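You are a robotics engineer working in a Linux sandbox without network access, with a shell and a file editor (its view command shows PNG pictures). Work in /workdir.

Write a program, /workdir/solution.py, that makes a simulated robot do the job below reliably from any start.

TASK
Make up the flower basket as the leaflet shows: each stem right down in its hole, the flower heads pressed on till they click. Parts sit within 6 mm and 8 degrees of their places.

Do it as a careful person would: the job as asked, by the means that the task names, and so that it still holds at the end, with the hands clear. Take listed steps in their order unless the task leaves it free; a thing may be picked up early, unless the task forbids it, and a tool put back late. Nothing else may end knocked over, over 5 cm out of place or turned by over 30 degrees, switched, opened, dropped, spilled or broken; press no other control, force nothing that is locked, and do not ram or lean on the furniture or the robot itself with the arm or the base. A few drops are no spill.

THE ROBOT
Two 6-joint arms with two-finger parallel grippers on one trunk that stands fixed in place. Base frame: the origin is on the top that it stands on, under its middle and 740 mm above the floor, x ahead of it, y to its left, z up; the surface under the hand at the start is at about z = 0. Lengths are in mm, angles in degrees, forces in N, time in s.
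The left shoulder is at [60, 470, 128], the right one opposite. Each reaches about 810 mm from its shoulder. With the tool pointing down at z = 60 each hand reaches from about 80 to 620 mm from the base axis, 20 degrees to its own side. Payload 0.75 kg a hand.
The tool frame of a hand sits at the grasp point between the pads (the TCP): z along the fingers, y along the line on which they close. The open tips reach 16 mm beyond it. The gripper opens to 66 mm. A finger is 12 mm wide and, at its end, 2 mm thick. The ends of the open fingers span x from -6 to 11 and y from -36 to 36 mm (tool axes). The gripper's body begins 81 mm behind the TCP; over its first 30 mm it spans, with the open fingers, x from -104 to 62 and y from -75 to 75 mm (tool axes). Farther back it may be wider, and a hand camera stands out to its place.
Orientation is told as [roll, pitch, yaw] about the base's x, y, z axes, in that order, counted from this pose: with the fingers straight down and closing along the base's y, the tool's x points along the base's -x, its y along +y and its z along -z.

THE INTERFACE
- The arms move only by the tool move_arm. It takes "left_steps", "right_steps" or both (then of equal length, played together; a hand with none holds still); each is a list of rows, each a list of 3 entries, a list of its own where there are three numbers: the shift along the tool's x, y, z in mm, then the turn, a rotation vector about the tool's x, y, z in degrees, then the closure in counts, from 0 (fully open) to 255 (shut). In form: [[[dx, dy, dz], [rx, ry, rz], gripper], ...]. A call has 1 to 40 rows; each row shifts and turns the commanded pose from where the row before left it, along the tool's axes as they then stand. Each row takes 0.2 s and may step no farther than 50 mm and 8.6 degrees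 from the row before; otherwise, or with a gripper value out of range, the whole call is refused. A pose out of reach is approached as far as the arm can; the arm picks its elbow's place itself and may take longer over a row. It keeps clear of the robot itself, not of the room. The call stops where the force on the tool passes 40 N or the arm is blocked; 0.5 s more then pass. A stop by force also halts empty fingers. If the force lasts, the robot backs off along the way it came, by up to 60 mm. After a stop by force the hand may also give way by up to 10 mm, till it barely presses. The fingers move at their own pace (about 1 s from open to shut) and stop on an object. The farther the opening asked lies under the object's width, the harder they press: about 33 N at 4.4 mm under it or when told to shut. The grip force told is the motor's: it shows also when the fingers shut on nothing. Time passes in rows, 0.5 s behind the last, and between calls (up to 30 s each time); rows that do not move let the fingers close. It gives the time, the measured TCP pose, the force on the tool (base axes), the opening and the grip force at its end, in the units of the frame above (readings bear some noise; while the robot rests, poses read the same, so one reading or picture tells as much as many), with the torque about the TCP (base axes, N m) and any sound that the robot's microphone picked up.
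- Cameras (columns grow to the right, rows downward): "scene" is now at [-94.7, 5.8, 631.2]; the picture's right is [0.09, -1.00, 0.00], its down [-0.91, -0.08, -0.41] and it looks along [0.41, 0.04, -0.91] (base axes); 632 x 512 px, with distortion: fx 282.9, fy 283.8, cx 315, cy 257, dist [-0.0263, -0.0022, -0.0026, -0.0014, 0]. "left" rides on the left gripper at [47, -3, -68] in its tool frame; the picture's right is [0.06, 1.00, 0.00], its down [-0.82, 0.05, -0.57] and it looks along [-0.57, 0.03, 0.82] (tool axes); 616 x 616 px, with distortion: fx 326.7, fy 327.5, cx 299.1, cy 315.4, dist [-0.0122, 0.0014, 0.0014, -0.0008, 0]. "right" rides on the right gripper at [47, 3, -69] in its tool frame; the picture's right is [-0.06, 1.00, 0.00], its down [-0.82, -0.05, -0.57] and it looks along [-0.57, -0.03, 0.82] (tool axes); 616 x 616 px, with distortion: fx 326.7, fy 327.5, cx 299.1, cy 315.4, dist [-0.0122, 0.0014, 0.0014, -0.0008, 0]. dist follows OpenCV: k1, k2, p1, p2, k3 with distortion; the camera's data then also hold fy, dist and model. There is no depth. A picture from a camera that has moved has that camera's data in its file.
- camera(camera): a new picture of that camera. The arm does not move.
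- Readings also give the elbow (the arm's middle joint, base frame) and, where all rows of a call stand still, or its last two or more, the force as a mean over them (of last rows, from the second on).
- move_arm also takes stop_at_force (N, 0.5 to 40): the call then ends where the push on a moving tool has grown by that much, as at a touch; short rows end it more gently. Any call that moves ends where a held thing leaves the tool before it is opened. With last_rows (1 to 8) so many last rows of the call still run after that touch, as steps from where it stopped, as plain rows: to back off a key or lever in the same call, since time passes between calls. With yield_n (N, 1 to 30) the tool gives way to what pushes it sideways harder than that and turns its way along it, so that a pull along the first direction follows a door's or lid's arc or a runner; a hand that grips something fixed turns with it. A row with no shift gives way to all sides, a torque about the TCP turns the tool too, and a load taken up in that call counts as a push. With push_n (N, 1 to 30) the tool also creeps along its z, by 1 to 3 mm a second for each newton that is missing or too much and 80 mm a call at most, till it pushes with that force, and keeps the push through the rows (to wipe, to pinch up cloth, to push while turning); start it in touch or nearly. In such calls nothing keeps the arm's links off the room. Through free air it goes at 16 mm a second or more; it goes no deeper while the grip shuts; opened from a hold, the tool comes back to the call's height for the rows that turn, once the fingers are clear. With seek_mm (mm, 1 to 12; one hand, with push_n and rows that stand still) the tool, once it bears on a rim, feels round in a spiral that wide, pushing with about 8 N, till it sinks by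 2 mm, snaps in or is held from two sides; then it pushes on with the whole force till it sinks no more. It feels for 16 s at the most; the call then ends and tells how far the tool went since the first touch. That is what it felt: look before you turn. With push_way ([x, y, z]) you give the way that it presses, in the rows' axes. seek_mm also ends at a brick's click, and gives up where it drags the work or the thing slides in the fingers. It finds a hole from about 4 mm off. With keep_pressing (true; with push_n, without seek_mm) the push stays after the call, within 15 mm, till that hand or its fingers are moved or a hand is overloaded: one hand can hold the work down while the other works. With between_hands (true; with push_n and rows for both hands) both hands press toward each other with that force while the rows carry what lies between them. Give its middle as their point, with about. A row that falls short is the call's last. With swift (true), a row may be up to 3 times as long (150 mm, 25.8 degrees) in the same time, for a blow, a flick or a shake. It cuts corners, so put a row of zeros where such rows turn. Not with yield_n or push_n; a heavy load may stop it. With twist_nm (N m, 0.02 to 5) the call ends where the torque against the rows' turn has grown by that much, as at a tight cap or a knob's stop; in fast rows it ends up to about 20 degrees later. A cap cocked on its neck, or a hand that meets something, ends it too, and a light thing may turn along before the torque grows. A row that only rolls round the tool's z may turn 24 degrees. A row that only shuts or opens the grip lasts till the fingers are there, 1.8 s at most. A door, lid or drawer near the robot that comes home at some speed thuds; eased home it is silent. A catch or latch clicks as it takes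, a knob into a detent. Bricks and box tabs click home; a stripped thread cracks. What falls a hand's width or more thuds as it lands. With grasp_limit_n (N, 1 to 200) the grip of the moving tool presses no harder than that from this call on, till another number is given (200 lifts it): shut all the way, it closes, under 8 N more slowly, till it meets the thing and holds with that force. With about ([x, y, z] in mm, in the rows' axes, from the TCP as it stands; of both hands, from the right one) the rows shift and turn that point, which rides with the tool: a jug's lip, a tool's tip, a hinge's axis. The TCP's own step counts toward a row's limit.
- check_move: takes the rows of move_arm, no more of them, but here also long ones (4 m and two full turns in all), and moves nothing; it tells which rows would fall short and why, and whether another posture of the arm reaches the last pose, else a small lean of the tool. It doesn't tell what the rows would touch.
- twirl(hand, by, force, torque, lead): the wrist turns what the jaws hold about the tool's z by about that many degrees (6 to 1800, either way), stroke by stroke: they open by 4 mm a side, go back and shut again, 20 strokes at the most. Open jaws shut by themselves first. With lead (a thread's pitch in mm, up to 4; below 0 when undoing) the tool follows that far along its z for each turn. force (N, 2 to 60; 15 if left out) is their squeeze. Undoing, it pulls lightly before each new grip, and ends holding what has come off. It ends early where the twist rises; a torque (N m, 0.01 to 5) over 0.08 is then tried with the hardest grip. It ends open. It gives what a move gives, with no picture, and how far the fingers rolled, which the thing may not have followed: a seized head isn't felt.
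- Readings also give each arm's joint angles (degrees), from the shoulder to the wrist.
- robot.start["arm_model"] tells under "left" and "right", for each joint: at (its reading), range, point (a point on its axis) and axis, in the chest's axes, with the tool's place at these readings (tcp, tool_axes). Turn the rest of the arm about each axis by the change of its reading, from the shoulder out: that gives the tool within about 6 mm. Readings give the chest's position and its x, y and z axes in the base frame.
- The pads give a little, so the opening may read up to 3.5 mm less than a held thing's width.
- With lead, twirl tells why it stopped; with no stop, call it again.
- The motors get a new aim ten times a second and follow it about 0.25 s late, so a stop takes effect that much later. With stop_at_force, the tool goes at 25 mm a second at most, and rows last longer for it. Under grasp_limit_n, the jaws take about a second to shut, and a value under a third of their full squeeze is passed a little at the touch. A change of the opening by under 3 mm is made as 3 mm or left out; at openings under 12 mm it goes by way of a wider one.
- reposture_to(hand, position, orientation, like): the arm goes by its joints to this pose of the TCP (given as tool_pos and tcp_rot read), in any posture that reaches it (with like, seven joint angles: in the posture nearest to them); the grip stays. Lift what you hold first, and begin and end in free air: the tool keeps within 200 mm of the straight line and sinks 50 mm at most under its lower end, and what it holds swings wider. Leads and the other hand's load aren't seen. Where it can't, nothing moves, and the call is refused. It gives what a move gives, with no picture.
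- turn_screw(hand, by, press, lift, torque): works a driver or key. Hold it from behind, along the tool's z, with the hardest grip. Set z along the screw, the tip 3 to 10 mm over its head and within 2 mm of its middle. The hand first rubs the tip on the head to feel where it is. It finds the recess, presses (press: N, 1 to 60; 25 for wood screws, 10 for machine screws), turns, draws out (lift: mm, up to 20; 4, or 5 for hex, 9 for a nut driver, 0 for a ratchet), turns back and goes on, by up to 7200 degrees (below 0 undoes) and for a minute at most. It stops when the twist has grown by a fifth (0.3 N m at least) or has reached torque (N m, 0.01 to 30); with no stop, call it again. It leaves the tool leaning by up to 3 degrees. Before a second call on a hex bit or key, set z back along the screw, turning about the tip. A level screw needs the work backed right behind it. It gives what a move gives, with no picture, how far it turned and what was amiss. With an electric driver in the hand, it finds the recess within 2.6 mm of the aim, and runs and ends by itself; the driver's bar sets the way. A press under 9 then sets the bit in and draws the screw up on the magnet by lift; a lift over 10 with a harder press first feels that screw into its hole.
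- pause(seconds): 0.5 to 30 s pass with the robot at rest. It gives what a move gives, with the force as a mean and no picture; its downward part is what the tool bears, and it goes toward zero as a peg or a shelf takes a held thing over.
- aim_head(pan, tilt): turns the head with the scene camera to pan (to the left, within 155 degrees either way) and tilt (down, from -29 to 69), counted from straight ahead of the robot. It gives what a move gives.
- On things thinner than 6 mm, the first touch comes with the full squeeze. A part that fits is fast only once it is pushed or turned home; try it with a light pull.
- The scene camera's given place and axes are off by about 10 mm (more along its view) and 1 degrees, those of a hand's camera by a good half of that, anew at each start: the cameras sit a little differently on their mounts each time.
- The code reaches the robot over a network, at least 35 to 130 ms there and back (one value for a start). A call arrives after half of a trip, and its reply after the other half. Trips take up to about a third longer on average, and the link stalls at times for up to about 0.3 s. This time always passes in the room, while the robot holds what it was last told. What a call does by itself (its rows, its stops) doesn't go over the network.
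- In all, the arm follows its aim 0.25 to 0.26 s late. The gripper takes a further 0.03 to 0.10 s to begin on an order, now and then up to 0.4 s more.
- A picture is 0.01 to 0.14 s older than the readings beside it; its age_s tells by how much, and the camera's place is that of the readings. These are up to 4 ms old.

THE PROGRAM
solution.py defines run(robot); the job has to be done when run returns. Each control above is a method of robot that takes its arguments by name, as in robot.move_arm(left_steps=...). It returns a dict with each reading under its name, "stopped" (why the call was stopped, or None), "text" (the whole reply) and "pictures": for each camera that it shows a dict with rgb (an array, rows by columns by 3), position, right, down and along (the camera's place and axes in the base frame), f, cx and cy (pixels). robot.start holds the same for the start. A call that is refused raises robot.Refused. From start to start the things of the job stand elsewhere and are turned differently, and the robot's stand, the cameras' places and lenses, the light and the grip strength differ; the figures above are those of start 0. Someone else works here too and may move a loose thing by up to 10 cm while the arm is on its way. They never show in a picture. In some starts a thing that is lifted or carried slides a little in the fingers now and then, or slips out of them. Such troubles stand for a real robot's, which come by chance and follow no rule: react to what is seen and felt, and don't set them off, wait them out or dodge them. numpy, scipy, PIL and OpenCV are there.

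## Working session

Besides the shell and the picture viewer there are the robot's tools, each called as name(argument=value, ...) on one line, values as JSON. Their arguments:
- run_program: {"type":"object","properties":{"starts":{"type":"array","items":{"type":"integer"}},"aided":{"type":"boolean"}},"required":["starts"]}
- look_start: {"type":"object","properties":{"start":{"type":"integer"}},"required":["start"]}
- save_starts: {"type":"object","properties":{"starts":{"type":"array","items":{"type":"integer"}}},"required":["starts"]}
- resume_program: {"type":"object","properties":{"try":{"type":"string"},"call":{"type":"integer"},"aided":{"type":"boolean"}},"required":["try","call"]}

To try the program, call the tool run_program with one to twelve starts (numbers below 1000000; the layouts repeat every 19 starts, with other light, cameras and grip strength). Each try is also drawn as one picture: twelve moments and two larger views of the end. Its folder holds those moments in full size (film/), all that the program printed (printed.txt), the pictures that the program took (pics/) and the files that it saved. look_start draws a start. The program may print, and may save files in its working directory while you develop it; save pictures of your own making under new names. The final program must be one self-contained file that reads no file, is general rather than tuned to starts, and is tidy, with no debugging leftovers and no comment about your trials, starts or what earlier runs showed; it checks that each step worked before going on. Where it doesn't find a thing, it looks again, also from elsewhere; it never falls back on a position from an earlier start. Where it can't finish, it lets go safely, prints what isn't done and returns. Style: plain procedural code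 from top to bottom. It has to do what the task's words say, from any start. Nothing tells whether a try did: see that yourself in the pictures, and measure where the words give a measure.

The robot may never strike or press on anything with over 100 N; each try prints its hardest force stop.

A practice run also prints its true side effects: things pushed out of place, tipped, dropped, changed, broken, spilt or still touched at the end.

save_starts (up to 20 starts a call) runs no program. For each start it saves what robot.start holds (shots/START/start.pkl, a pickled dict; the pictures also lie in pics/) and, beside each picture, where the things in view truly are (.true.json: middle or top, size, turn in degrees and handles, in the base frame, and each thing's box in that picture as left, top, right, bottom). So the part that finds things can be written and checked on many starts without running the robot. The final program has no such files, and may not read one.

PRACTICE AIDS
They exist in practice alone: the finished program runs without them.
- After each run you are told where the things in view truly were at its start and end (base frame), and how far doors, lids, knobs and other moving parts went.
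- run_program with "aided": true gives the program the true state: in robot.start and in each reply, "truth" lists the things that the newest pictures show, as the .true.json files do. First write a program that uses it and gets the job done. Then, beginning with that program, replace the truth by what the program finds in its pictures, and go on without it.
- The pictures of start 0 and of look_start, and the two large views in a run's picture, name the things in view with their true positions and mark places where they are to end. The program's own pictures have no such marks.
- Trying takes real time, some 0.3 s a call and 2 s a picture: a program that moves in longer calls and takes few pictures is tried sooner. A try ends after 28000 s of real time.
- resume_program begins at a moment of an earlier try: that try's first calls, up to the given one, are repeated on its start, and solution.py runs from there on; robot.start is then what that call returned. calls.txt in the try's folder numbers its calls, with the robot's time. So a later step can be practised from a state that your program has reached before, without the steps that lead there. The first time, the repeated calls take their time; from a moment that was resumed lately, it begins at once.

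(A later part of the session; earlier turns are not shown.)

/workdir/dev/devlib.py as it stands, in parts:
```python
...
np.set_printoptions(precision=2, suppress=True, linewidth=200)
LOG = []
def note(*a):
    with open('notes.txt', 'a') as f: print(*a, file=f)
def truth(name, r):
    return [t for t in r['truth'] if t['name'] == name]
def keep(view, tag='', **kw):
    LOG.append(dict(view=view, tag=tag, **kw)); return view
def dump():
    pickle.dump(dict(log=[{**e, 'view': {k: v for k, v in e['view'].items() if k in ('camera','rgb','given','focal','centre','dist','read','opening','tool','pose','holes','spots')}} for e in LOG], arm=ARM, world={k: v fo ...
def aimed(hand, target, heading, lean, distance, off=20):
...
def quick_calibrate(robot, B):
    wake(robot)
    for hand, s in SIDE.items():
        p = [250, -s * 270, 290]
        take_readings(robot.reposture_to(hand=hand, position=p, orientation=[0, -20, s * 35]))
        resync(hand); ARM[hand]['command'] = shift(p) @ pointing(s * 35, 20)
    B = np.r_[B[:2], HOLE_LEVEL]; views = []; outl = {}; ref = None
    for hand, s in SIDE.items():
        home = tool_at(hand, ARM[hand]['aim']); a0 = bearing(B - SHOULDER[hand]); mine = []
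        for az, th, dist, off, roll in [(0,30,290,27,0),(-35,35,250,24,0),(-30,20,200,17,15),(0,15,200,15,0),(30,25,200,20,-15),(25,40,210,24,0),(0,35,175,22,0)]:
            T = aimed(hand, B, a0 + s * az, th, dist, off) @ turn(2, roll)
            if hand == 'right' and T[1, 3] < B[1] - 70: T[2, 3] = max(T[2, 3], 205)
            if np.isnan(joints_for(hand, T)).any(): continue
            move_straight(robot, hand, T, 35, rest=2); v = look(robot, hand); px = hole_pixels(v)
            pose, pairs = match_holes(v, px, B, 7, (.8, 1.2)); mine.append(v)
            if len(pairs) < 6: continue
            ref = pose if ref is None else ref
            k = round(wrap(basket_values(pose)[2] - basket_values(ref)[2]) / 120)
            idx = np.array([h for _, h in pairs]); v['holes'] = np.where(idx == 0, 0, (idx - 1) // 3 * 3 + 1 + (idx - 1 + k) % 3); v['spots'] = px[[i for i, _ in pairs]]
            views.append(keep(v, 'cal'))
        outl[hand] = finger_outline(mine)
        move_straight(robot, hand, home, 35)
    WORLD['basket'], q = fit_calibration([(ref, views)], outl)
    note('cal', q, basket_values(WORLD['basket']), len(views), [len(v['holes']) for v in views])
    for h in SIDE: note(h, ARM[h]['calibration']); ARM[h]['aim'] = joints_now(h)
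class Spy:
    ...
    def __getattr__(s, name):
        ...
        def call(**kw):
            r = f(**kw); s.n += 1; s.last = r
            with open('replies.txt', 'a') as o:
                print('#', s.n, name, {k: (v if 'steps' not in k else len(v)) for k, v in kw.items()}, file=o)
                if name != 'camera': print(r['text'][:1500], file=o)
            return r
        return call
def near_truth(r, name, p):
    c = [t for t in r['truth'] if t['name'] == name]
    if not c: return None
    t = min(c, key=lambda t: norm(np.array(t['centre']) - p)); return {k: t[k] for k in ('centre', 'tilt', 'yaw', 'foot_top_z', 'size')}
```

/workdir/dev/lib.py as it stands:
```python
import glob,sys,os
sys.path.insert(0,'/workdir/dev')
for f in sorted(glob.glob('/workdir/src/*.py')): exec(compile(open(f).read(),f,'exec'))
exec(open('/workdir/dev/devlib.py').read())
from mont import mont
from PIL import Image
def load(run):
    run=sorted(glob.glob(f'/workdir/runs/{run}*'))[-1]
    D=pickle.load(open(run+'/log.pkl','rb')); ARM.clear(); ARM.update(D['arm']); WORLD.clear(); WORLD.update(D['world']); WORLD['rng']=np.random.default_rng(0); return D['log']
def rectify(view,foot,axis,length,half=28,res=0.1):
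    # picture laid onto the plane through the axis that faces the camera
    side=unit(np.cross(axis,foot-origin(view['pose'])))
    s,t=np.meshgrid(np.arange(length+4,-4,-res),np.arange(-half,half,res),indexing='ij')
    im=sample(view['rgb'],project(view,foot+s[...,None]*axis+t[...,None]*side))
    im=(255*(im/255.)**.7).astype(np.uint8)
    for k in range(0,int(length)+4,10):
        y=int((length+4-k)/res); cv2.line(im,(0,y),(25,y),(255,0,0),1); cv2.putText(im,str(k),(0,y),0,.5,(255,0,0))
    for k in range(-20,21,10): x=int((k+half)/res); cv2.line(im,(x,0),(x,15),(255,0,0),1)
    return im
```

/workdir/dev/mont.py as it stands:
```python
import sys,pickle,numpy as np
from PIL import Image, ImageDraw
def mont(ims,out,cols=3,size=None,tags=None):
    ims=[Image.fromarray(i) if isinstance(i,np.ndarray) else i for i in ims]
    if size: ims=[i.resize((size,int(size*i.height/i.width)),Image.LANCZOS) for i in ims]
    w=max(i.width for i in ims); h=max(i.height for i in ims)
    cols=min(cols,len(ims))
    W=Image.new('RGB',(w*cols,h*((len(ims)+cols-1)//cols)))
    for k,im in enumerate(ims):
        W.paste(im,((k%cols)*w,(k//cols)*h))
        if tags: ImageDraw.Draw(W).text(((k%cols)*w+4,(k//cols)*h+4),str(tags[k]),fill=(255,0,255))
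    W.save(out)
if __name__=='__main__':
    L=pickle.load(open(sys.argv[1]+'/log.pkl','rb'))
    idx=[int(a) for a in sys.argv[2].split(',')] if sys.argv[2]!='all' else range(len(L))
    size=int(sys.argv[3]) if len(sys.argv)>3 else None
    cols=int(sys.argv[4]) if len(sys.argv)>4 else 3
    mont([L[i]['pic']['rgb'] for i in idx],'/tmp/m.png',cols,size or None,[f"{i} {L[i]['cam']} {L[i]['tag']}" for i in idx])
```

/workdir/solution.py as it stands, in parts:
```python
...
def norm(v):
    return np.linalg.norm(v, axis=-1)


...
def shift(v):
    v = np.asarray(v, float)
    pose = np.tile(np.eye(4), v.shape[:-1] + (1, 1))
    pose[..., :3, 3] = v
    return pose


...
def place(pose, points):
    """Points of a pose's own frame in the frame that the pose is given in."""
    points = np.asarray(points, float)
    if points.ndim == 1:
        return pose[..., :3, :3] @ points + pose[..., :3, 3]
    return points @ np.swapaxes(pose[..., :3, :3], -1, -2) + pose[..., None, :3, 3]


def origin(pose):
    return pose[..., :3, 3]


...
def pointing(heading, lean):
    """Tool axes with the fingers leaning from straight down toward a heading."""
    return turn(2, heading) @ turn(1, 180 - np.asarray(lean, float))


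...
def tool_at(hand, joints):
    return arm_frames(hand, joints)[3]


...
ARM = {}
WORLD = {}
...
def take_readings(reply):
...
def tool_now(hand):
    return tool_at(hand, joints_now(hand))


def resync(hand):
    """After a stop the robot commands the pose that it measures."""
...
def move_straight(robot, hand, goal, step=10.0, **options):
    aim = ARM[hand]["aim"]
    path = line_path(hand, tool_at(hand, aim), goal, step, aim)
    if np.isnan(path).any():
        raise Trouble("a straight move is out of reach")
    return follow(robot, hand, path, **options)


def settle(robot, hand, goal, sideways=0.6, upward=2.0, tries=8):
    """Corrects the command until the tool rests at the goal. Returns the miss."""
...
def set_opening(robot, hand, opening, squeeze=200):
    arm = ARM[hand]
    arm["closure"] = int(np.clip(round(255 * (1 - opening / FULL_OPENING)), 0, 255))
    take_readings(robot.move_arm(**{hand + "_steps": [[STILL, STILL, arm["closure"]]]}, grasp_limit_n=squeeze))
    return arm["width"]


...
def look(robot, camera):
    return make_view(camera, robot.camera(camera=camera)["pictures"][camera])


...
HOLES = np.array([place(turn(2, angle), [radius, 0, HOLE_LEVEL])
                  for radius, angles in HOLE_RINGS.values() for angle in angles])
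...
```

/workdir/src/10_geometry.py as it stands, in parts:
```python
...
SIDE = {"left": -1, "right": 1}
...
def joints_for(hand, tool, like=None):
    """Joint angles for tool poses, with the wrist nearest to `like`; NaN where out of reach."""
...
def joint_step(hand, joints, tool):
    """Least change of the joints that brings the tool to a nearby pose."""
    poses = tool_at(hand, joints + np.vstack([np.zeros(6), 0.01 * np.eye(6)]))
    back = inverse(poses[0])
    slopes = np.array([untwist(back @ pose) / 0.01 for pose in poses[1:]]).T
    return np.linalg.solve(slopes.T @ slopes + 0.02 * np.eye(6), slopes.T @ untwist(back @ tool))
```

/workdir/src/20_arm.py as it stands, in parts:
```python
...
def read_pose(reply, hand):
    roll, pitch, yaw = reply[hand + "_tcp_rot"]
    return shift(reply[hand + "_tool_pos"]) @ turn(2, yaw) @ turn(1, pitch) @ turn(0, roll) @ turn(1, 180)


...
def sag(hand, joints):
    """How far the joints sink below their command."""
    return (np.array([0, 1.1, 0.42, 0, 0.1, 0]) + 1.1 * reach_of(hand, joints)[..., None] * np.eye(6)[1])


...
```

```bash
cd /workdir && python3 - <<'EOF'
import re
txt=open('runs/009_start8/replies.txt').read().split('# ')
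for b in txt[1:]:
    if 'leant' in b:
        L=b.split('\n'); print(L[0]); print([l for l in L if 'leant' in l or l.startswith('right_joint') or l.startswith('right_elbow') or l.startswith('right_tool') or 'hardest' in l or 'stops' in l])
print(txt[1]); print(txt[2])
EOF
python3 - <<'EOF'
import pickle
for s in range(19):
    d=pickle.load(open(f'/workdir/shots/{s}/start.pkl','rb')); print(s,d['right_tool_pos'],d['right_joint angles'],d['right_elbow'],d['head pan, tilt'])
EOF
```

```text
2 reposture_to {'hand': 'right', 'position': [250, -270, 290], 'orientation': [0, -20, 35]}
['right_tool_pos: [257.4, -260.3, 283.3]', 'right_joint angles: [49.6, -22.9, 0.0, 103.7, -4.2, 83.7, 18.0]', 'right_elbow: [20.0, -517.2, 427.9]', 'the right upper arm leant on something, up to 81 N', 'hardest press of base, trunk or arm so far: 80 N', 'stops so far: 1']
7 move_arm {'left_steps': 5}
['right_tool_pos: [257.6, -260.2, 284.2]', 'right_joint angles: [49.6, -22.9, 0.0, 103.6, -4.2, 83.8, 18.1]', 'right_elbow: [20.0, -517.2, 427.9]', 'the right upper arm leant on something, up to 5 N', 'hardest press of base, trunk or arm so far: 80 N', 'stops so far: 1']
9 move_arm {'left_steps': 6}
['right_tool_pos: [257.6, -260.2, 284.4]', 'right_joint angles: [49.6, -22.9, 0.0, 103.5, -4.2, 83.8, 18.1]', 'right_elbow: [20.0, -517.2, 427.9]', 'the right upper arm leant on something, up to 6 N', 'hardest press of base, trunk or arm so far: 80 N', 'stops so far: 1']
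11 move_arm {'left_steps': 5}
['right_tool_pos: [257.3, -260.3, 284.4]', 'right_joint angles: [49.6, -22.9, 0.0, 103.5, -4.2, 83.8, 18.1]', 'right_elbow: [20.0, -517.2, 427.9]', 'the right upper arm leant on something, up to 7 N', 'hardest press of base, trunk or arm so far: 80 N', 'stops so far: 1']
13 move_arm {'left_steps': 5}
['right_tool_pos: [257.4, -260.3, 284.5]', 'right_joint angles: [49.6, -22.9, 0.0, 103.5, -4.2, 83.8, 18.1]', 'right_elbow: [20.0, -517.2, 427.9]', 'the right upper arm leant on something, up to 11 N', 'hardest press of base, trunk or arm so far: 80 N', 'stops so far: 1']
15 move_arm {'left_steps': 8}
['right_tool_pos: [257.4, -260.2, 284.6]', 'right_joint angles: [49.6, -22.9, 0.0, 103.5, -4.2, 83.8, 18.1]', 'right_elbow: [20.0, -517.2, 427.9]', 'the right upper arm leant on something, up to 5 N', 'hardest press of base, trunk or arm so far: 80 N', 'stops so far: 1']
17 move_arm {'left_steps': 9}
['right_tool_pos: [257.4, -260.2, 284.8]', 'right_joint angles: [49.6, -22.9, 0.0, 103.4, -4.2, 83.8, 18.1]', 'right_elbow: [20.0, -517.2, 427.9]', 'the right upper arm leant on something, up to 9 N', 'hardest press of base, trunk or arm so far: 80 N', 'stops so far: 1']
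1 reposture_to {'hand': 'left', 'position': [250, 270, 290], 'orientation': [0, -20, -35]}
time_s: 2.1
left_tool_pos: [250.2, 267.8, 286.3]
left_tcp_rot: [-0.1, -18.7, -34.9]
left_force: [2.8, -5.2, 5.7]
left_wrist_torque: [0.12, 0.24, 0.03]
left_width: 66.0
left_finger_force: 0.0
left_joint angles: [50.2, -26.5, 0.0, 106.4, -4.8, 81.9, 15.1]
left_elbow: [7.9, 532.0, 422.9]
right_tool_pos: [297.4, -189.7, 270.8]
right_tcp_rot: [-0.5, 0.6, 0.3]
right_force: [-3.7, -5.5, -4.3]
right_wrist_torque: [0.13, -0.13, -0.03]
right_width: 66.0
right_finger_force: 0.0
right_joint angles: [49.6, 2.7, 0.0, 78.6, 0.1, 99.6, 49.3]
right_elbow: [107.9, -414.0, 425.0]
chest position: [0.1, 0.0, 127.9]
chest axes: [[1.0, 0.0, 0.0], [0.0, 1.0, 0.0], [0.0, 0.0, 1.0]]
head pan, tilt: [6.6, 47.5]

2 reposture_to {'hand': 'right', 'position': [250, -270, 290], 'orientation': [0, -20, 35]}
time_s: 3.6
left_tool_pos: [250.1, 267.8, 286.1]
left_tcp_rot: [-0.1, -18.8, -34.9]
left_force: [-0.5, 0.7, -0.3]
left_wrist_torque: [-0.08, 0.07, -0.04]
left_width: 66.0
left_finger_force: 0.0
left_joint angles: [50.2, -26.5, 0.0, 106.5, -4.8, 81.9, 15.2]
left_elbow: [7.9, 532.0, 422.9]
right_tool_pos: [257.4, -260.3, 283.3]
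right_tcp_rot: [0.8, -16.1, 31.3]
right_force: [-1.6, -2.2, -5.0]
right_wrist_torque: [0.12, -0.19, 0.02]
right_width: 66.0
right_finger_force: 0.0
right_joint angles: [49.6, -22.9, 0.0, 103.7, -4.2, 83.7, 18.0]
right_elbow: [20.0, -517.2, 427.9]
the right upper arm leant on something, up to 81 N
chest position: [0.1, -0.1, 127.9]
chest axes: [[1.0, -0.0001, 0.0], [0.0001, 1.0, 0.0], [0.0, 0.0, 1.0]]
head pan, tilt: [6.6, 47.5]
hardest press of base, trunk or arm so far: 80 N
stops so far: 1
stopped (right hand): the arm was blocked (upper arm on something outside); the commanded pose is now the measured one

0 [323.9, -139.3, 234.7] [51.4, 13.4, 0.0, 71.2, 0.0, 96.3, 51.1] [138.8, -370.0, 406.0] [5.0, 66.0]
1 [309.3, -281.2, 301.1] [37.1, -6.8, 0.0, 83.7, 0.0, 104.0, 37.0] [78.9, -456.0, 433.0] [-4.3, 60.5]
2 [311.9, -165.6, 290.6] [50.4, 9.4, 0.0, 66.0, 0.1, 105.5, 50.0] [129.1, -387.1, 413.9] [4.6, 56.3]
3 [295.7, -192.7, 284.9] [49.6, 2.5, 0.0, 76.1, 0.2, 102.2, 49.2] [107.1, -414.9, 425.0] [4.8, 46.8]
4 [314.0, -160.0, 234.1] [50.6, 8.7, 0.0, 77.8, 0.1, 94.4, 50.3] [126.1, -388.8, 416.0] [2.5, 57.9]
5 [322.3, -142.9, 235.0] [51.3, 12.6, 0.0, 72.3, 0.0, 96.0, 50.9] [137.0, -374.1, 408.0] [1.6, 57.5]
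6 [288.7, -203.4, 288.9] [49.4, 0.2, 0.0, 78.1, 0.0, 102.6, 49.0] [99.0, -424.0, 428.0] [-15.7, 51.7]
7 [293.9, -196.0, 267.9] [49.5, 1.1, 0.0, 81.1, 0.1, 98.5, 49.1] [103.1, -420.2, 427.0] [0.5, 55.7]
8 [297.9, -189.2, 270.6] [49.6, 2.7, 0.0, 78.6, 0.1, 99.4, 49.3] [107.9, -414.0, 425.0] [6.6, 47.5]
9 [275.8, -315.2, 348.4] [35.7, -13.0, 0.0, 80.5, 0.0, 113.1, 35.6] [52.2, -475.0, 434.1] [-13.7, 51.4]
10 [322.8, -265.5, 257.6] [37.9, -4.2, 0.0, 89.3, 0.0, 95.8, 37.7] [89.0, -446.9, 432.2] [-2.4, 65.0]
11 [309.8, -280.8, 274.7] [37.2, -7.7, 0.0, 89.8, 0.0, 98.7, 37.0] [75.0, -458.9, 432.9] [-14.9, 60.2]
12 [329.8, -300.5, 301.1] [32.2, -5.8, 0.0, 82.6, -0.1, 103.9, 32.1] [84.0, -454.9, 433.1] [5.1, 60.1]
13 [309.5, -168.7, 234.0] [50.4, 6.8, 0.0, 80.3, 0.0, 93.7, 50.0] [121.0, -397.0, 419.3] [-1.8, 57.6]
14 [345.3, -233.2, 235.1] [39.6, 2.8, 0.0, 85.4, 0.1, 92.7, 39.3] [117.1, -423.0, 424.9] [-0.2, 56.7]
15 [306.6, -174.3, 235.6] [50.2, 5.5, 0.0, 81.7, 0.0, 93.6, 49.9] [117.0, -401.9, 421.2] [1.9, 56.6]
16 [253.2, -367.9, 290.8] [27.7, -24.9, 0.0, 102.3, 0.2, 103.2, 27.9] [-4.0, -503.9, 425.0] [-14.9, 54.2]
17 [309.6, -169.1, 265.3] [50.3, 7.4, 0.0, 73.6, 0.0, 99.9, 50.0] [122.1, -394.9, 418.1] [-3.5, 52.4]
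18 [348.7, -228.6, 234.7] [39.9, 3.9, 0.0, 84.0, 0.0, 93.0, 39.9] [120.9, -419.1, 423.1] [-2.8, 53.9]
```

View /workdir/runs/009_start8/film.png

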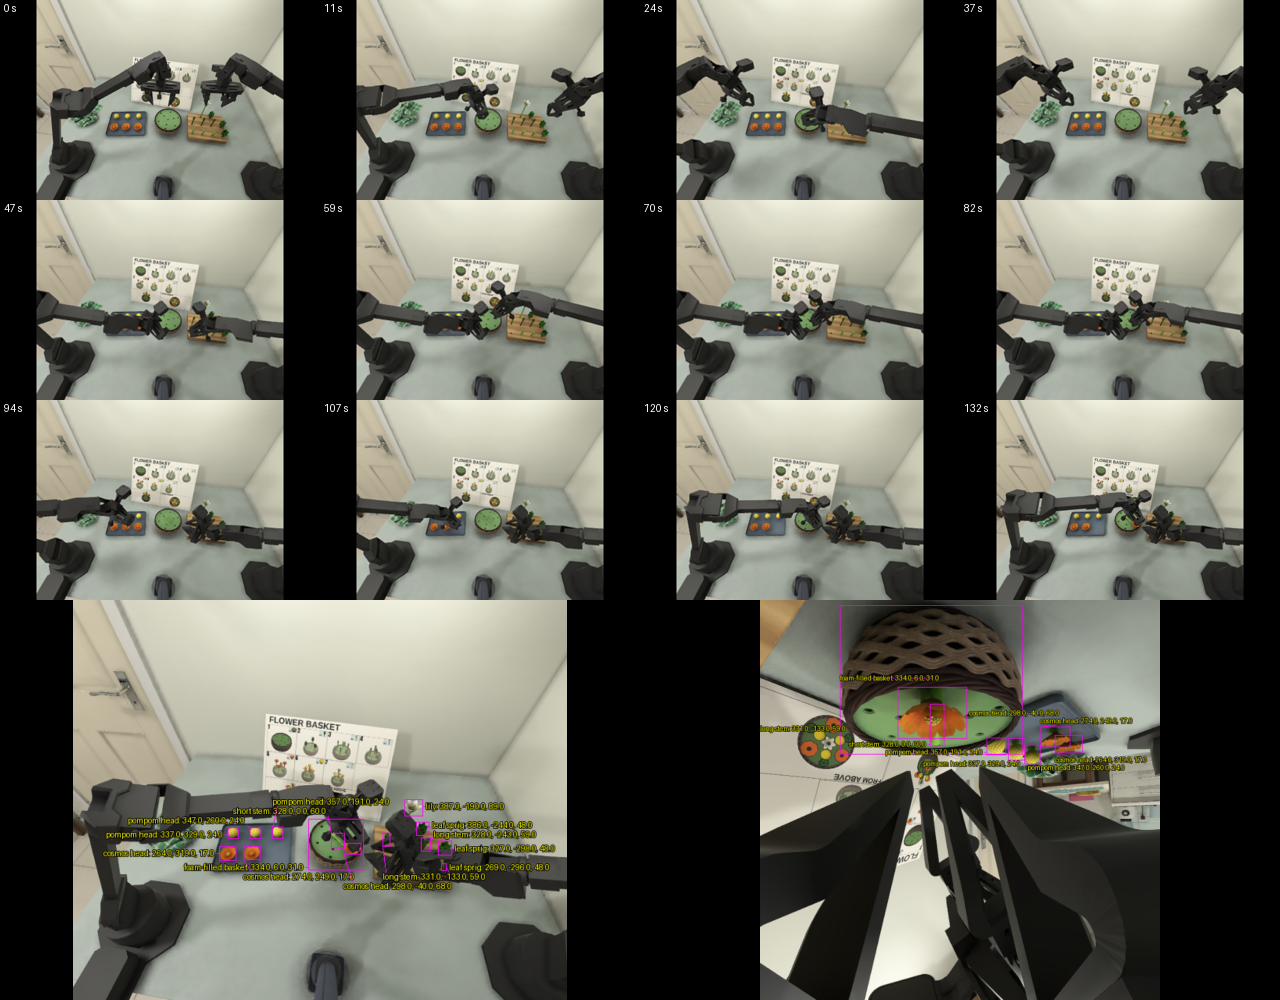

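```bash
cd /workdir && python3 - <<'EOF'
import re
s=open('dev/devlib.py').read()
s=s.replace("""        p = [250, -s * 270, 290]
        take_readings(robot.reposture_to(hand=hand, position=p, orientation=[0, -20, s * 35]))
        resync(hand); ARM[hand]['command'] = shift(p) @ pointing(s * 35, 20)""","""        p = [340, -s * 270, 290]
        r = take_readings(robot.reposture_to(hand=hand, position=p, orientation=[0, -15, s * 30]))
        resync(hand)
        if not r['stopped']: ARM[hand]['command'] = shift(p) @ pointing(s * 30, 15)""")
s=s.replace("""            return r
        return call""","""            if name != 'camera' and 'command' in ARM.get('right', {}): MOVES.append(dict(r={k: v for k, v in r.items() if k not in ('text', 'truth', 'pictures')}, cmd={h: ARM[h]['command'].copy() for h in ARM}, name=name))
            for l in r['text'].split('\\n'):
                if 'leant' in l or 'sound' in l or l.startswith('stopped'): note('!!', s.n, l[:200])
            return r
        return call""").replace("LOG = []","LOG = []; MOVES = []").replace("arm=ARM,","arm=ARM, moves=MOVES,")
open('dev/devlib.py','w').write(s)
EOF
cat > dev/e8.py <<'EOF'
GRIP=np.array([3,0,9.])
def run(robot):
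    robot=Spy(robot)
    try: go(robot)
    finally: dump()
def go(robot):
    tb=truth('foam-filled basket',robot.start)[0]; B=np.array(tb['centre'])
    quick_calibrate(robot,B); Bk=WORLD['basket']; off=np.r_[origin(Bk)[:2]-B[:2],0]
    H=place(Bk,HOLES)
    def state(h,tag): note(tag,origin(tool_now(h)),'aim',origin(tool_at(h,ARM[h]['aim'])),'F',ARM[h]['force'],'w',ARM[h]['width'],robot.last.get(h+'_finger_force'))
    def tr(c,name,p,tag='x'):
        keep(look(robot,c),tag); t=near_truth(robot.last,name,p); note('     ',t and (t['centre'],t['tilt'],t['foot_top_z'])); return t
    def pose(p,az,lean): return shift(p)@pointing(az,lean)@shift(-GRIP)
    def pick(h,p,az,lean,opening,squeeze=200):
        G=pose(p,az,lean)
        move_straight(robot,h,shift([0,0,70])@G@shift([0,0,-30]),25); set_opening(robot,h,opening); move_straight(robot,h,G@shift([0,0,-30]),12); move_straight(robot,h,G,6); settle(robot,h,G,1,1.5,3); state(h,'at grasp')
        set_opening(robot,h,0,squeeze); state(h,'closed'); keep(look(robot,h),'closed')
        move_straight(robot,h,shift([0,0,40])@G,5); state(h,'lifted')
        move_straight(robot,h,pose(np.r_[p[:2],200],az,lean),20)
    def put(h,name,G,hole,steps,size,limit=28):
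        move_straight(robot,h,shift([0,0,35])@G,20); move_straight(robot,h,G,6); settle(robot,h,G); state(h,'over')
        for i in range(2):
            t=tr(h,name,hole+[0,0,40]); d=np.r_[(hole-off-t['centre'])[:2],0]
            if norm(d)<.9: break
            G=shift(d)@G; move_straight(robot,h,G,2); settle(robot,h,G); state(h,'corrected')
        for i in range(1,steps+1):
            st=move_straight(robot,h,shift([0,0,-size*i])@G,size/2); state(h,f'down {size*i}')
            if i%3==0 or st or ARM[h]['force'][2]>limit: tr(h,name,hole+[0,0,40],'down')
            if st or ARM[h]['force'][2]>limit: break
        for j in range(i-1,0,-1):
            if ARM[h]['force'][2]<1: break
            move_straight(robot,h,shift([0,0,-size*j])@G,size/2)
        state(h,'unloaded')
        set_opening(robot,h,min(66,ARM[h]['width']+20)); state(h,'open')
        move_straight(robot,h,shift([0,0,40])@tool_now(h)@shift([0,0,-30]),8); return tr(h,name,hole+[0,0,40],'released')
    S=sorted([t['centre'] for t in truth('short stem',robot.start)],key=lambda c:-c[1])
    Sp=sorted([t['centre'] for t in truth('leaf sprig',robot.start)],key=lambda c:-c[0])
    k=4+int(np.argmin(H[4:7,0]+H[4:7,1])); hole=H[k]; note('true hole',hole-off)
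    h='right'
    pick(h,np.r_[S[0][:2],4+65]+off*.5,35,30,36)
    t=put(h,'short stem',pose(np.r_[hole[:2],55+65+8],50,30),hole,20,4); top=t['foot_top_z'][1]
    move_straight(robot,h,pose([340,-250,240],30,15),25)
    pick(h,np.r_[Sp[0][:2],4+65]+off*.5,60,20,50)
    k=7+int(np.argmin(H[7:,1])); note('true hole',H[k]-off)
    put(h,'leaf sprig',pose(np.r_[H[k][:2],55+65+8],55,20),H[k],20,4)
    move_straight(robot,h,pose([340,-250,260],30,15),25)
    h='left'
    C=sorted([t['centre'] for t in truth('cosmos head',robot.start)],key=lambda c:c[1])
    pick(h,np.r_[C[0][:2],4+21]+off*.5,-35,25,66)
    put(h,'cosmos head',pose(np.r_[hole[:2],top+21+6],-55,25),hole,20,3,32)
EOF
cat src/[1-4]*.py dev/devlib.py dev/e8.py > solution.py
```

```text
(no output)
```

run_program(starts=[8], aided=true)

```text
start 8: the program ran to its end; ended at 235 s after 201 calls; force stops 0; side effects: none; picture: runs/010_start8/film.png
truly, at the start (base frame, mm): foam-filled basket middle [334.0, 6.0, 31.0], turned -161.0 degrees; short stem middle [273.0, -136.0, 44.0], turned -91.0 degrees; long stem middle [331.0, -136.0, 59.0], turned -91.0 degrees; leaf sprig middle [271.0, -301.0, 48.0], turned -91.0 degrees; short stem middle [272.0, -191.0, 44.0], turned -91.0 degrees; long stem middle [330.0, -191.0, 59.0], turned -91.0 degrees; leaf sprig middle [329.0, -301.0, 48.0], turned -91.0 degrees; short stem middle [271.0, -246.0, 44.0], turned -91.0 degrees; long stem middle [329.0, -246.0, 59.0], turned -91.0 degrees; leaf sprig middle [387.0, -247.0, 48.0], turned -91.0 degrees; lily middle [387.0, -192.0, 89.0], turned -91.0 degrees; cosmos head middle [264.0, 319.0, 17.0], turned -82.0 degrees; pompom head middle [337.0, 329.0, 24.0], turned -82.0 degrees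; cosmos head middle [274.0, 249.0, 17.0], turned -82.0 degrees; pompom head middle [347.0, 260.0, 24.0], turned -82.0 degrees; cosmos head middle [284.0, 180.0, 17.0], turned -82.0 degrees
truly, at the end (base frame, mm): foam-filled basket middle [330.0, 25.0, 31.0], turned -168.0 degrees; short stem middle [289.0, -12.0, 62.0], turned -63.0 degrees; long stem middle [333.0, -89.0, 59.0], turned -75.0 degrees; leaf sprig middle [321.0, -264.0, 48.0], turned -77.0 degrees; short stem middle [291.0, -157.0, 44.0], turned -74.0 degrees; long stem middle [348.0, -141.0, 59.0], turned -74.0 degrees; leaf sprig middle [377.0, -248.0, 48.0], turned -77.0 degrees; short stem middle [306.0, -210.0, 44.0], turned -76.0 degrees; long stem middle [363.0, -195.0, 59.0], turned -78.0 degrees; leaf sprig middle [356.0, 2.0, 65.0], turned -50.0 degrees; lily middle [405.0, -127.0, 89.0], turned -116.0 degrees; cosmos head middle [264.0, 318.0, 17.0], turned -82.0 degrees; pompom head middle [337.0, 329.0, 24.0], turned -82.0 degrees; cosmos head middle [274.0, 249.0, 17.0], turned -82.0 degrees; pompom head middle [347.0, 260.0, 24.0], turned -82.0 degrees; cosmos head middle [295.0, -33.0, 70.0], turned -113.0 degrees
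```

```bash
cd /workdir && cat runs/010_start8/notes.txt | cut -c1-200
```

```text
cal 0.1369482630410611 [336.36   3.67 169.1 ] 13 [10, 10, 10, 10, 10, 9, 9, 10, 10, 10, 10, 9, 8]
left [-0.07  0.01  0.04  1.54 -1.5  -0.95 -3.71 -3.68  6.54 -0.12  0.05 -0.54  0.3 ]
right [-0.01  0.11  0.54 -0.83 -0.99 -1.89 -0.23  5.05  2.11  0.32  0.04  0.03  0.15]
true hole [297.4  -36.25  53.5 ]
at grasp [ 273.19 -137.67   79.54] aim [ 272.62 -138.26   78.29] F [ 3.6  6.5 -3.6] w 36.0 0.0
closed [ 273.59 -137.96   79.94] aim [ 272.62 -138.26   78.29] F [3.2 7.6 0.5] w 10.4 32.8
lifted [ 272.45 -137.41  119.43] aim [ 272.62 -138.25  118.29] F [ 0.6  1.5 -5.3] w 10.4 33.4
over [298.51 -40.1  135.43] aim [298.54 -40.03 137.3 ] F [5.  9.8 0. ] w 10.4 32.9
      ([296.0, -38.0, 99.0], 1, [59.0, 138.0])
corrected [299.86 -38.3  137.21] aim [299.93 -38.29 137.3 ] F [0.  0.4 2. ] w 10.4 33.0
      ([297.0, -36.0, 101.0], 1, [61.0, 140.0])
down 4 [299.72 -37.22 132.41] aim [299.94 -38.28 133.29] F [-0.1 -1.2  2.4] w 10.4 32.7
down 8 [299.48 -37.54 129.42] aim [299.94 -38.28 129.29] F [0.  0.4 4.1] w 10.4 32.6
down 12 [300.32 -37.85 126.43] aim [299.94 -38.28 125.29] F [1.7 0.6 3.9] w 10.4 32.9
      ([298.0, -36.0, 89.0], 1, [50.0, 129.0])
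down 16 [300.48 -37.06 121.44] aim [299.94 -38.28 121.29] F [-0.4 -0.7  4.8] w 10.4 32.8
down 20 [300.13 -37.18 117.95] aim [299.94 -38.28 117.29] F [1.2 0.5 3.6] w 10.4 33.0
down 24 [300.17 -36.6  112.95] aim [299.94 -38.28 113.29] F [0.9 1.5 4.7] w 10.4 32.6
      ([298.0, -35.0, 76.0], 2, [37.0, 116.0])
down 28 [300.14 -36.61 110.16] aim [299.94 -38.28 109.29] F [ 0.2 -0.2  4.5] w 10.4 33.0
down 32 [299.99 -36.42 106.07] aim [299.94 -38.28 105.29] F [0.6 0.7 3.8] w 10.4 33.1
down 36 [300.33 -35.93 101.28] aim [299.94 -38.28 101.29] F [0.2 0.3 4.3] w 10.4 33.1
      ([298.0, -34.0, 65.0], 2, [25.0, 105.0])
down 40 [299.98 -35.64  98.09] aim [299.94 -38.28  97.29] F [1.3 0.4 7.1] w 10.4 32.7
down 44 [300.33 -34.44  97.9 ] aim [299.94 -38.28  93.29] F [-0.6 -1.4  9.5] w 10.3 32.7
down 48 [301.38 -32.83  97.61] aim [299.94 -38.28  89.29] F [-2.6 -3.2 12.6] w 10.3 32.8
      ([299.0, -31.0, 62.0], 2, [22.0, 101.0])
down 52 [301.84 -31.22  97.42] aim [299.94 -38.28  85.29] F [-2.  -2.7 15.4] w 10.3 33.0
down 56 [302.18 -30.31  96.94] aim [299.94 -38.28  81.29] F [-3.1 -5.4 17.5] w 10.3 33.1
down 60 [302.62 -29.1   96.45] aim [299.94 -38.28  77.29] F [-2.5 -4.7 21. ] w 10.3 33.2
      ([300.0, -27.0, 62.0], 2, [22.0, 101.0])
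down 64 [302.67 -28.81  95.46] aim [299.94 -38.28  73.29] F [-3.4 -5.7 22.5] w 10.4 33.2
down 68 [303.63 -28.11  92.36] aim [299.94 -38.28  69.29] F [-3.7 -8.1 21.5] w 10.4 33.3
down 72 [304.16 -27.22  89.67] aim [299.94 -38.28  65.29] F [-2.5 -5.5 22.5] w 10.3 33.0
      ([300.0, -27.0, 62.0], 2, [22.0, 101.0])
down 76 [303.88 -26.15  80.98] aim [299.94 -38.28  61.29] F [-0.9 -2.9 17.5] w 7.2 32.6
down 80 [304.26 -25.95  80.09] aim [299.94 -38.28  57.29] F [-1.6 -2.5 21.8] w 7.2 33.7
unloaded [302.67 -28.66  79.96] aim [299.94 -38.28  69.29] F [2.9 3.4 0.2] w 7.2 33.0
open [301.88 -29.36  79.36] aim [299.94 -38.28  69.29] F [1.7 1.1 0.6] w 27.1 0.1
      ([298.0, -30.0, 62.0], 2, [22.0, 101.0])
at grasp [ 389.64 -246.66   82.19] aim [ 388.03 -248.39   78.5 ] F [ 0.1  0.8 19.1] w 50.2 0.2
closed [ 388.01 -248.26   77.12] aim [ 388.03 -248.39   78.5 ] F [-1.3  0.8 12.6] w 20.2 33.7
lifted [ 388.01 -251.05  110.86] aim [ 388.05 -248.39  118.48] F [ 1.3  0.8 -5.4] w 20.2 32.8
true hole [354.22 -52.4   53.5 ]
over [356.57 -54.51 136.07] aim [356.43 -54.95 137.48] F [ 0.1 -1.2 -4. ] w 20.0 33.3
      ([352.0, -53.0, 106.0], 3, [61.0, 151.0])
corrected [358.18 -55.42 136.36] aim [358.65 -54.34 137.49] F [-2.9 -4.2  0.7] w 19.9 32.7
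      ([354.0, -54.0, 106.0], 3, [61.0, 151.0])
corrected [358.98 -52.7  138.47] aim [358.87 -52.74 137.48] F [-4.4 -7.1 -2.7] w 19.9 32.9
down 4 [358.34 -53.62 134.88] aim [358.87 -52.74 133.48] F [1.5 2.  3.9] w 19.9 33.1
down 8 [358.51 -52.94 131.29] aim [358.87 -52.74 129.48] F [-1.1 -0.4  3. ] w 19.9 33.5
down 12 [358.78 -51.86 129.09] aim [358.87 -52.74 125.48] F [1.3 1.5 8.4] w 19.9 32.5
      ([355.0, -50.0, 99.0], 3, [54.0, 144.0])
down 16 [359.55 -50.05 129.11] aim [358.87 -52.74 121.48] F [ 2.4  5.7 11.8] w 19.9 32.7
down 20 [360.12 -49.05 129.03] aim [358.87 -52.74 117.48] F [ 2.4  1.5 12.5] w 19.8 33.3
down 24 [361.19 -47.85 128.84] aim [358.87 -52.74 113.48] F [ 3.   3.5 15.5] w 19.8 33.0
      ([357.0, -47.0, 99.0], 1, [55.0, 143.0])
down 28 [361.57 -46.95 128.86] aim [358.87 -52.74 109.48] F [ 1.5  3.5 18.1] w 19.8 33.6
down 32 [362.35 -45.74 128.96] aim [358.87 -52.74 105.48] F [-1.3 -1.9 18.3] w 19.8 32.9
down 36 [363.12 -44.35 128.28] aim [358.87 -52.74 101.48] F [ 3.   3.5 21.8] w 19.8 33.0
      ([358.0, -45.0, 99.0], 5, [54.0, 144.0])
down 40 [363.99 -42.85 128.1 ] aim [358.87 -52.74  97.48] F [ 1.2  1.8 23.2] w 19.7 33.0
down 44 [364.85 -41.35 127.61] aim [358.87 -52.74  93.48] F [ 1.   2.8 25.6] w 19.7 33.0
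down 48 [365.53 -40.35 127.32] aim [358.87 -52.74  89.48] F [ 1.7  2.4 26.6] w 19.7 33.3
      ([360.0, -42.0, 99.0], 9, [52.0, 145.0])
down 52 [366.38 -38.35 126.44] aim [358.87 -52.74  85.48] F [ 5.1  6.1 28.4] w 19.7 33.1
      ([361.0, -41.0, 98.0], 11, [51.0, 145.0])
unloaded [361.18 -47.34 127.65] aim [358.87 -52.74 113.48] F [-1.8 -2.3  0.1] w 19.8 33.1
open [360.29 -48.25 127.24] aim [358.87 -52.74 113.48] F [-0.7 -0.8  1.9] w 39.8 0.0
      ([363.0, -3.0, 65.0], 79, [38.0, 91.0])
at grasp [284.09 179.83  33.78] aim [284.29 179.46  34.42] F [-3.1  5.2  3.1] w 66.0 0.0
closed [286.3  177.27  35.24] aim [284.29 179.46  34.42] F [ 0.  -0.4  3.2] w 32.8 31.9
lifted [284.58 180.51  74.77] aim [284.29 179.46  74.42] F [-0.2 -1.  -7.5] w 32.8 31.8
over [299.23 -38.06 136.83] aim [299.14 -37.69 137.42] F [ 4.2 -9.9  2.6] w 43.3 33.4
      ([298.0, -37.0, 121.0], 1, [108.0, 134.0])
corrected [298.97 -36.96 136.76] aim [298.54 -36.94 137.43] F [ 4.7 -8.9 -0.7] w 43.3 32.6
      ([297.0, -36.0, 121.0], 1, [108.0, 134.0])
down 3 [299.07 -36.33 133.55] aim [298.54 -36.94 134.42] F [ 2.  -5.6  2.7] w 43.3 32.9
down 6 [299.39 -36.32 132.26] aim [298.54 -36.94 131.42] F [ 2.1 -4.   4.3] w 43.3 33.0
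down 9 [298.89 -35.81 129.75] aim [298.54 -36.94 128.42] F [ 2.7 -3.4  3.4] w 43.3 33.1
      ([297.0, -34.0, 114.0], 1, [101.0, 127.0])
down 12 [298.71 -35.29 126.56] aim [298.54 -36.94 125.42] F [ 1.5 -4.   3.6] w 43.3 33.0
down 15 [298.83 -35.37 125.17] aim [298.54 -36.94 122.42] F [ 1.5 -2.6  3.8] w 43.3 32.9
down 18 [298.73 -35.56 124.07] aim [298.54 -36.94 119.42] F [ 1.2 -1.6  4.2] w 43.3 33.3
      ([297.0, -34.0, 108.0], 1, [95.0, 121.0])
down 21 [299.36 -36.74 122.51] aim [298.54 -36.94 116.42] F [ 0.4 -1.6  5.9] w 43.3 33.1
down 24 [299.26 -37.71 122.53] aim [298.54 -36.94 113.42] F [ 1.9 -4.8  8. ] w 43.3 32.7
down 27 [299.28 -38.88 122.16] aim [298.54 -36.94 110.42] F [ 1.4 -4.2  9.7] w 43.3 33.0
      ([298.0, -38.0, 106.0], 2, [93.0, 119.0])
down 30 [299.18 -39.96 121.98] aim [298.54 -36.94 107.42] F [ 3.4 -7.6 12.4] w 43.3 33.1
down 33 [299.29 -40.35 122.01] aim [298.54 -36.94 104.42] F [-0.7  0.  12.3] w 43.3 33.0
down 36 [300.31 -41.6  121.24] aim [298.54 -36.94 101.42] F [ 2.9 -5.4 15.2] w 43.3 33.5
      ([299.0, -40.0, 105.0], 3, [91.0, 120.0])
down 39 [300.73 -42.08 121.06] aim [298.54 -36.94  98.42] F [ 1.8 -3.5 16.9] w 43.3 33.3
down 42 [301.03 -42.57 120.77] aim [298.54 -36.94  95.42] F [ 2.3 -3.  18.1] w 43.2 33.0
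down 45 [300.29 -38.8   99.52] aim [298.54 -36.94  92.42] F [ 0.8 -1.2  3.3] w 42.6 32.8
      ([294.0, -31.0, 91.0], 48, [58.0, 123.0])
down 48 [299.1  -37.2   94.49] aim [298.54 -36.94  89.42] F [ 1.4 -2.8  4. ] w 42.6 33.1
down 51 [298.91 -36.69  90.58] aim [298.54 -36.94  86.42] F [ 1.2 -2.   3.7] w 42.6 32.9
down 54 [298.64 -36.28  86.48] aim [298.54 -36.94  83.42] F [ 1.6 -2.4  4.6] w 42.6 32.7
      ([293.0, -29.0, 78.0], 49, [45.0, 110.0])
down 57 [298.35 -36.16  84.48] aim [298.54 -36.94  80.42] F [ 1.3 -2.   5.5] w 42.6 33.0
down 60 [298.77 -36.75  84.52] aim [298.54 -36.94  77.42] F [ 0.4 -0.8  7.7] w 42.6 33.1
unloaded [298.15 -35.88  84.58] aim [298.54 -36.94  80.42] F [-0.2  2.  -5.4] w 42.6 32.9
open [298.36 -36.56  85.2 ] aim [298.54 -36.94  80.42] F [ 1.9 -4.6  1.8] w 62.6 0.1
      ([295.0, -33.0, 70.0], 34, [44.0, 96.0])
```

```bash
cd /workdir
cat > dev/stiff.py <<'EOF'
exec(open('dev/lib.py').read())
D=pickle.load(open('runs/010_start8/log.pkl','rb')); load('010')
X=[];Y=[];Q=[]
for m in D['moves']:
    r=m['r']
    for h in SIDE:
        coarse=np.delete(np.array(r[h+'_joint angles'],float),2); q=coarse+joint_step(h,coarse,read_pose(r,h))
        qc=joints_for(h,m['cmd'][h],q)
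        if np.isnan(qc).any() or abs(q[4])<15: continue
        P=tool_at(h,q+np.vstack([np.zeros(6),.01*np.eye(6)]))
        J=np.array([np.r_[(origin(p)-origin(P[0]))/1000/np.radians(.01),Rotation.from_matrix(p[:3,:3]@P[0][:3,:3].T).as_rotvec()/np.radians(.01)] for p in P[1:]])
        X.append(J@np.r_[r[h+'_force'],r[h+'_wrist_torque']]); Y.append(q-qc-sag(h,q)); Q.append(np.r_[q,h=='left'])
X=np.array(X);Y=np.array(Y);Q=np.array(Q)
for side in (0,1):
  for j in range(6):
    k=Q[:,6]==side
    A=np.c_[X[k,j],np.ones(k.sum())]; c=np.linalg.lstsq(A,Y[k,j],rcond=None)[0]; print(side,j,c.round(3),'res',(A@c-Y[k,j]).std().round(3),'range',X[k,j].min().round(2),X[k,j].max().round(2))
I=[i for i,e in enumerate(D['log']) if e['tag']!='cal']; print([(i,D['log'][i]['tag']) for i in I])
EOF
python3 dev/stiff.py; python3 -c "
exec(open('dev/lib.py').read())
L=load('010')
I=[23,24,30,31,32,35,36,37]
mont([L[i]['view']['rgb'][0:460,80:540] for i in I if i<len(L)],'/tmp/m.png',4,400,[str(i)+L[i]['tag'] for i in I if i<len(L)])"
```

```text
0 0 [0.5  0.32] res 1.128 range -1.07 0.73
0 1 [0.22 0.49] res 1.34 range -14.78 2.61
0 2 [ 0.22 -0.55] res 1.279 range -12.53 3.91
0 3 [-0.03  0.19] res 0.276 range -0.41 1.05
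0 4 [ 0.22 -0.07] res 1.204 range -3.68 2.3
0 5 [ 1.05 -0.15] res 3.432 range -0.1 0.31
1 0 [-0.71 -0.35] res 1.994 range -1.32 0.45
1 1 [ 0.2  -0.62] res 3.187 range -9.93 2.91
1 2 [-0.09  0.38] res 4.052 range -7.51 3.92
1 3 [0.17 0.09] res 0.185 range -0.56 0.45
1 4 [0.49 0.11] res 2.073 range -2.58 2.23
1 5 [-2.79 -0.41] res 4.369 range -0.08 0.1
[(13, 'closed'), (14, 'x'), (15, 'x'), (16, 'down'), (17, 'down'), (18, 'down'), (19, 'down'), (20, 'down'), (21, 'down'), (22, 'released'), (23, 'closed'), (24, 'x'), (25, 'x'), (26, 'down'), (27, 'down'), (28, 'down'), (29, 'down'), (30, 'down'), (31, 'released'), (32, 'closed'), (33, 'x'), (34, 'x'), (35, 'down'), (36, 'down'), (37, 'down'), (38, 'down'), (39, 'down'), (40, 'down'), (41, 'released')]
```

View /tmp/m.png

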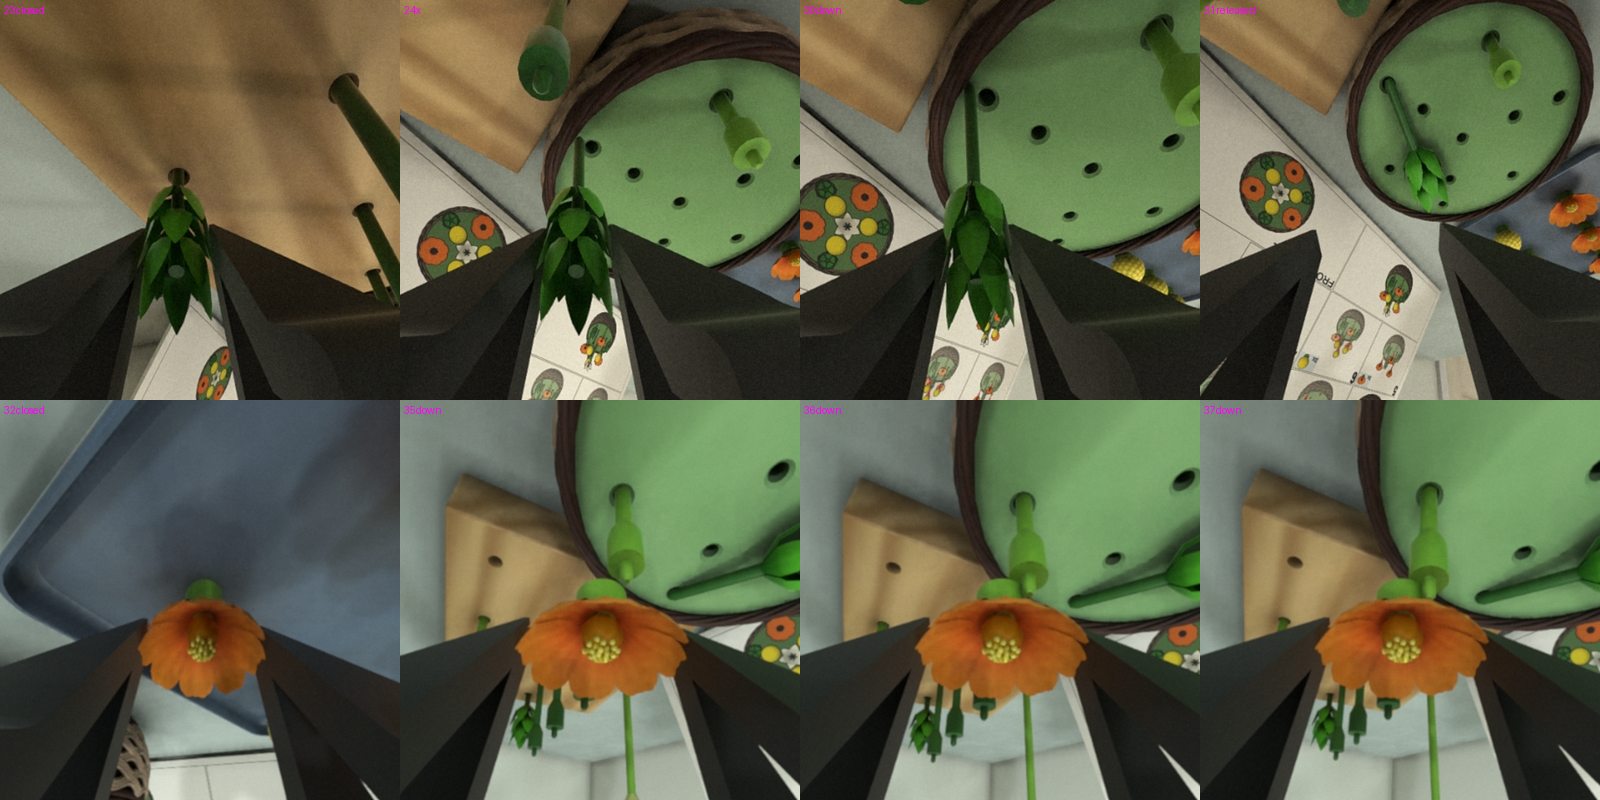

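```bash
cd /workdir && python3 - <<'EOF'
s=open('dev/stiff.py').read().replace("for m in D['moves']:","for m in D['moves'][2:]:").split("I=[i")[0]
s+='''
print(np.c_[X,Y][Q[:,6]==0][40:75:2].round(2))
'''
exec(s)
EOF
```

```text
0 0 [0.38 0.4 ] res 0.356 range -1.07 0.73
0 1 [0.23 0.61] res 0.665 range -14.78 2.61
0 2 [ 0.24 -0.62] res 0.541 range -12.53 3.91
0 3 [-0.04  0.2 ] res 0.238 range -0.41 1.05
0 4 [ 0.13 -0.01] res 0.385 range -3.68 2.3
0 5 [3.34 0.11] res 0.456 range -0.1 0.31
1 0 [-0.01 -0.18] res 0.139 range -1.32 0.45
1 1 [ 0.19 -0.38] res 0.29 range -9.93 2.91
1 2 [0.18 0.2 ] res 0.19 range -7.51 3.92
1 3 [0.24 0.1 ] res 0.127 range -0.56 0.45
1 4 [0.01 0.15] res 0.172 range -2.58 2.23
1 5 [ 0.23 -0.11] res 0.158 range -0.08 0.1
[[ -0.1   -2.11  -2.02  -0.06  -0.5    0.06  -0.12  -0.39  -0.69   0.42   0.28  -0.51]
 [ -0.15  -1.69  -1.46  -0.06  -0.29   0.05  -0.14  -0.49  -0.79   0.67   0.43  -0.76]
 [ -0.52  -3.18  -2.51  -0.16  -0.43   0.05  -0.06  -0.41  -0.88   0.54   0.37  -0.54]
 [  0.36  -5.88  -3.12  -0.09  -0.25  -0.02  -0.07  -0.91  -1.37   0.57   0.32  -0.64]
 [  0.02  -8.29  -4.27  -0.25  -0.35  -0.01   0.02  -1.49  -1.71   0.36   0.25  -0.46]
 [  0.05 -10.8   -6.01  -0.33  -0.82   0.     0.02  -2.17  -1.76   0.41   0.05  -0.89]
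 [ -0.27 -10.83  -6.12  -0.39  -0.91  -0.01  -0.07  -2.2   -2.1    0.56   0.09  -1.08]
 [  0.05 -10.59  -6.71  -0.28  -1.37   0.04  -0.05  -1.9   -2.33   0.8    0.16  -1.02]
 [ -0.08  -1.82  -1.69  -0.17  -0.73  -0.05  -0.01   0.16  -1.23   0.16  -0.53  -0.37]
 [ -0.47  -0.54  -0.93  -0.04  -0.48   0.06   0.13   0.47  -1.03  -0.03  -0.04   0.27]
 [  0.19   1.79   1.29   0.02  -0.26  -0.05   0.38   0.9    0.13  -0.16  -0.5    0.08]
 [  0.19  -1.38  -1.43   0.13  -0.13  -0.03   0.63   0.05  -1.29   0.05   0.41   0.22]
 [ -0.31  -2.89  -1.4    0.15   0.59   0.05   0.37  -0.62  -1.08  -0.33   0.31   1.33]
 [  0.17  -4.93  -3.71   0.69  -0.08   0.17   0.79  -1.05  -1.64   0.49   0.53   1.63]
 [  0.58  -4.81  -3.57   0.52  -0.3   -0.01   0.82  -0.8   -1.56   0.36   0.4    0.34]
 [ -0.06   2.     1.35  -0.08  -0.19   0.03   0.73   1.11  -0.42  -0.     0.09   0.6 ]
 [  0.18  -6.18  -5.7    0.1   -1.59   0.01   0.32  -0.48  -2.03   0.28   0.32  -0.03]
 [  0.06   1.53   3.08   0.06   1.51   0.02   0.06   0.54  -0.76   0.14   0.44   0.06]]
```

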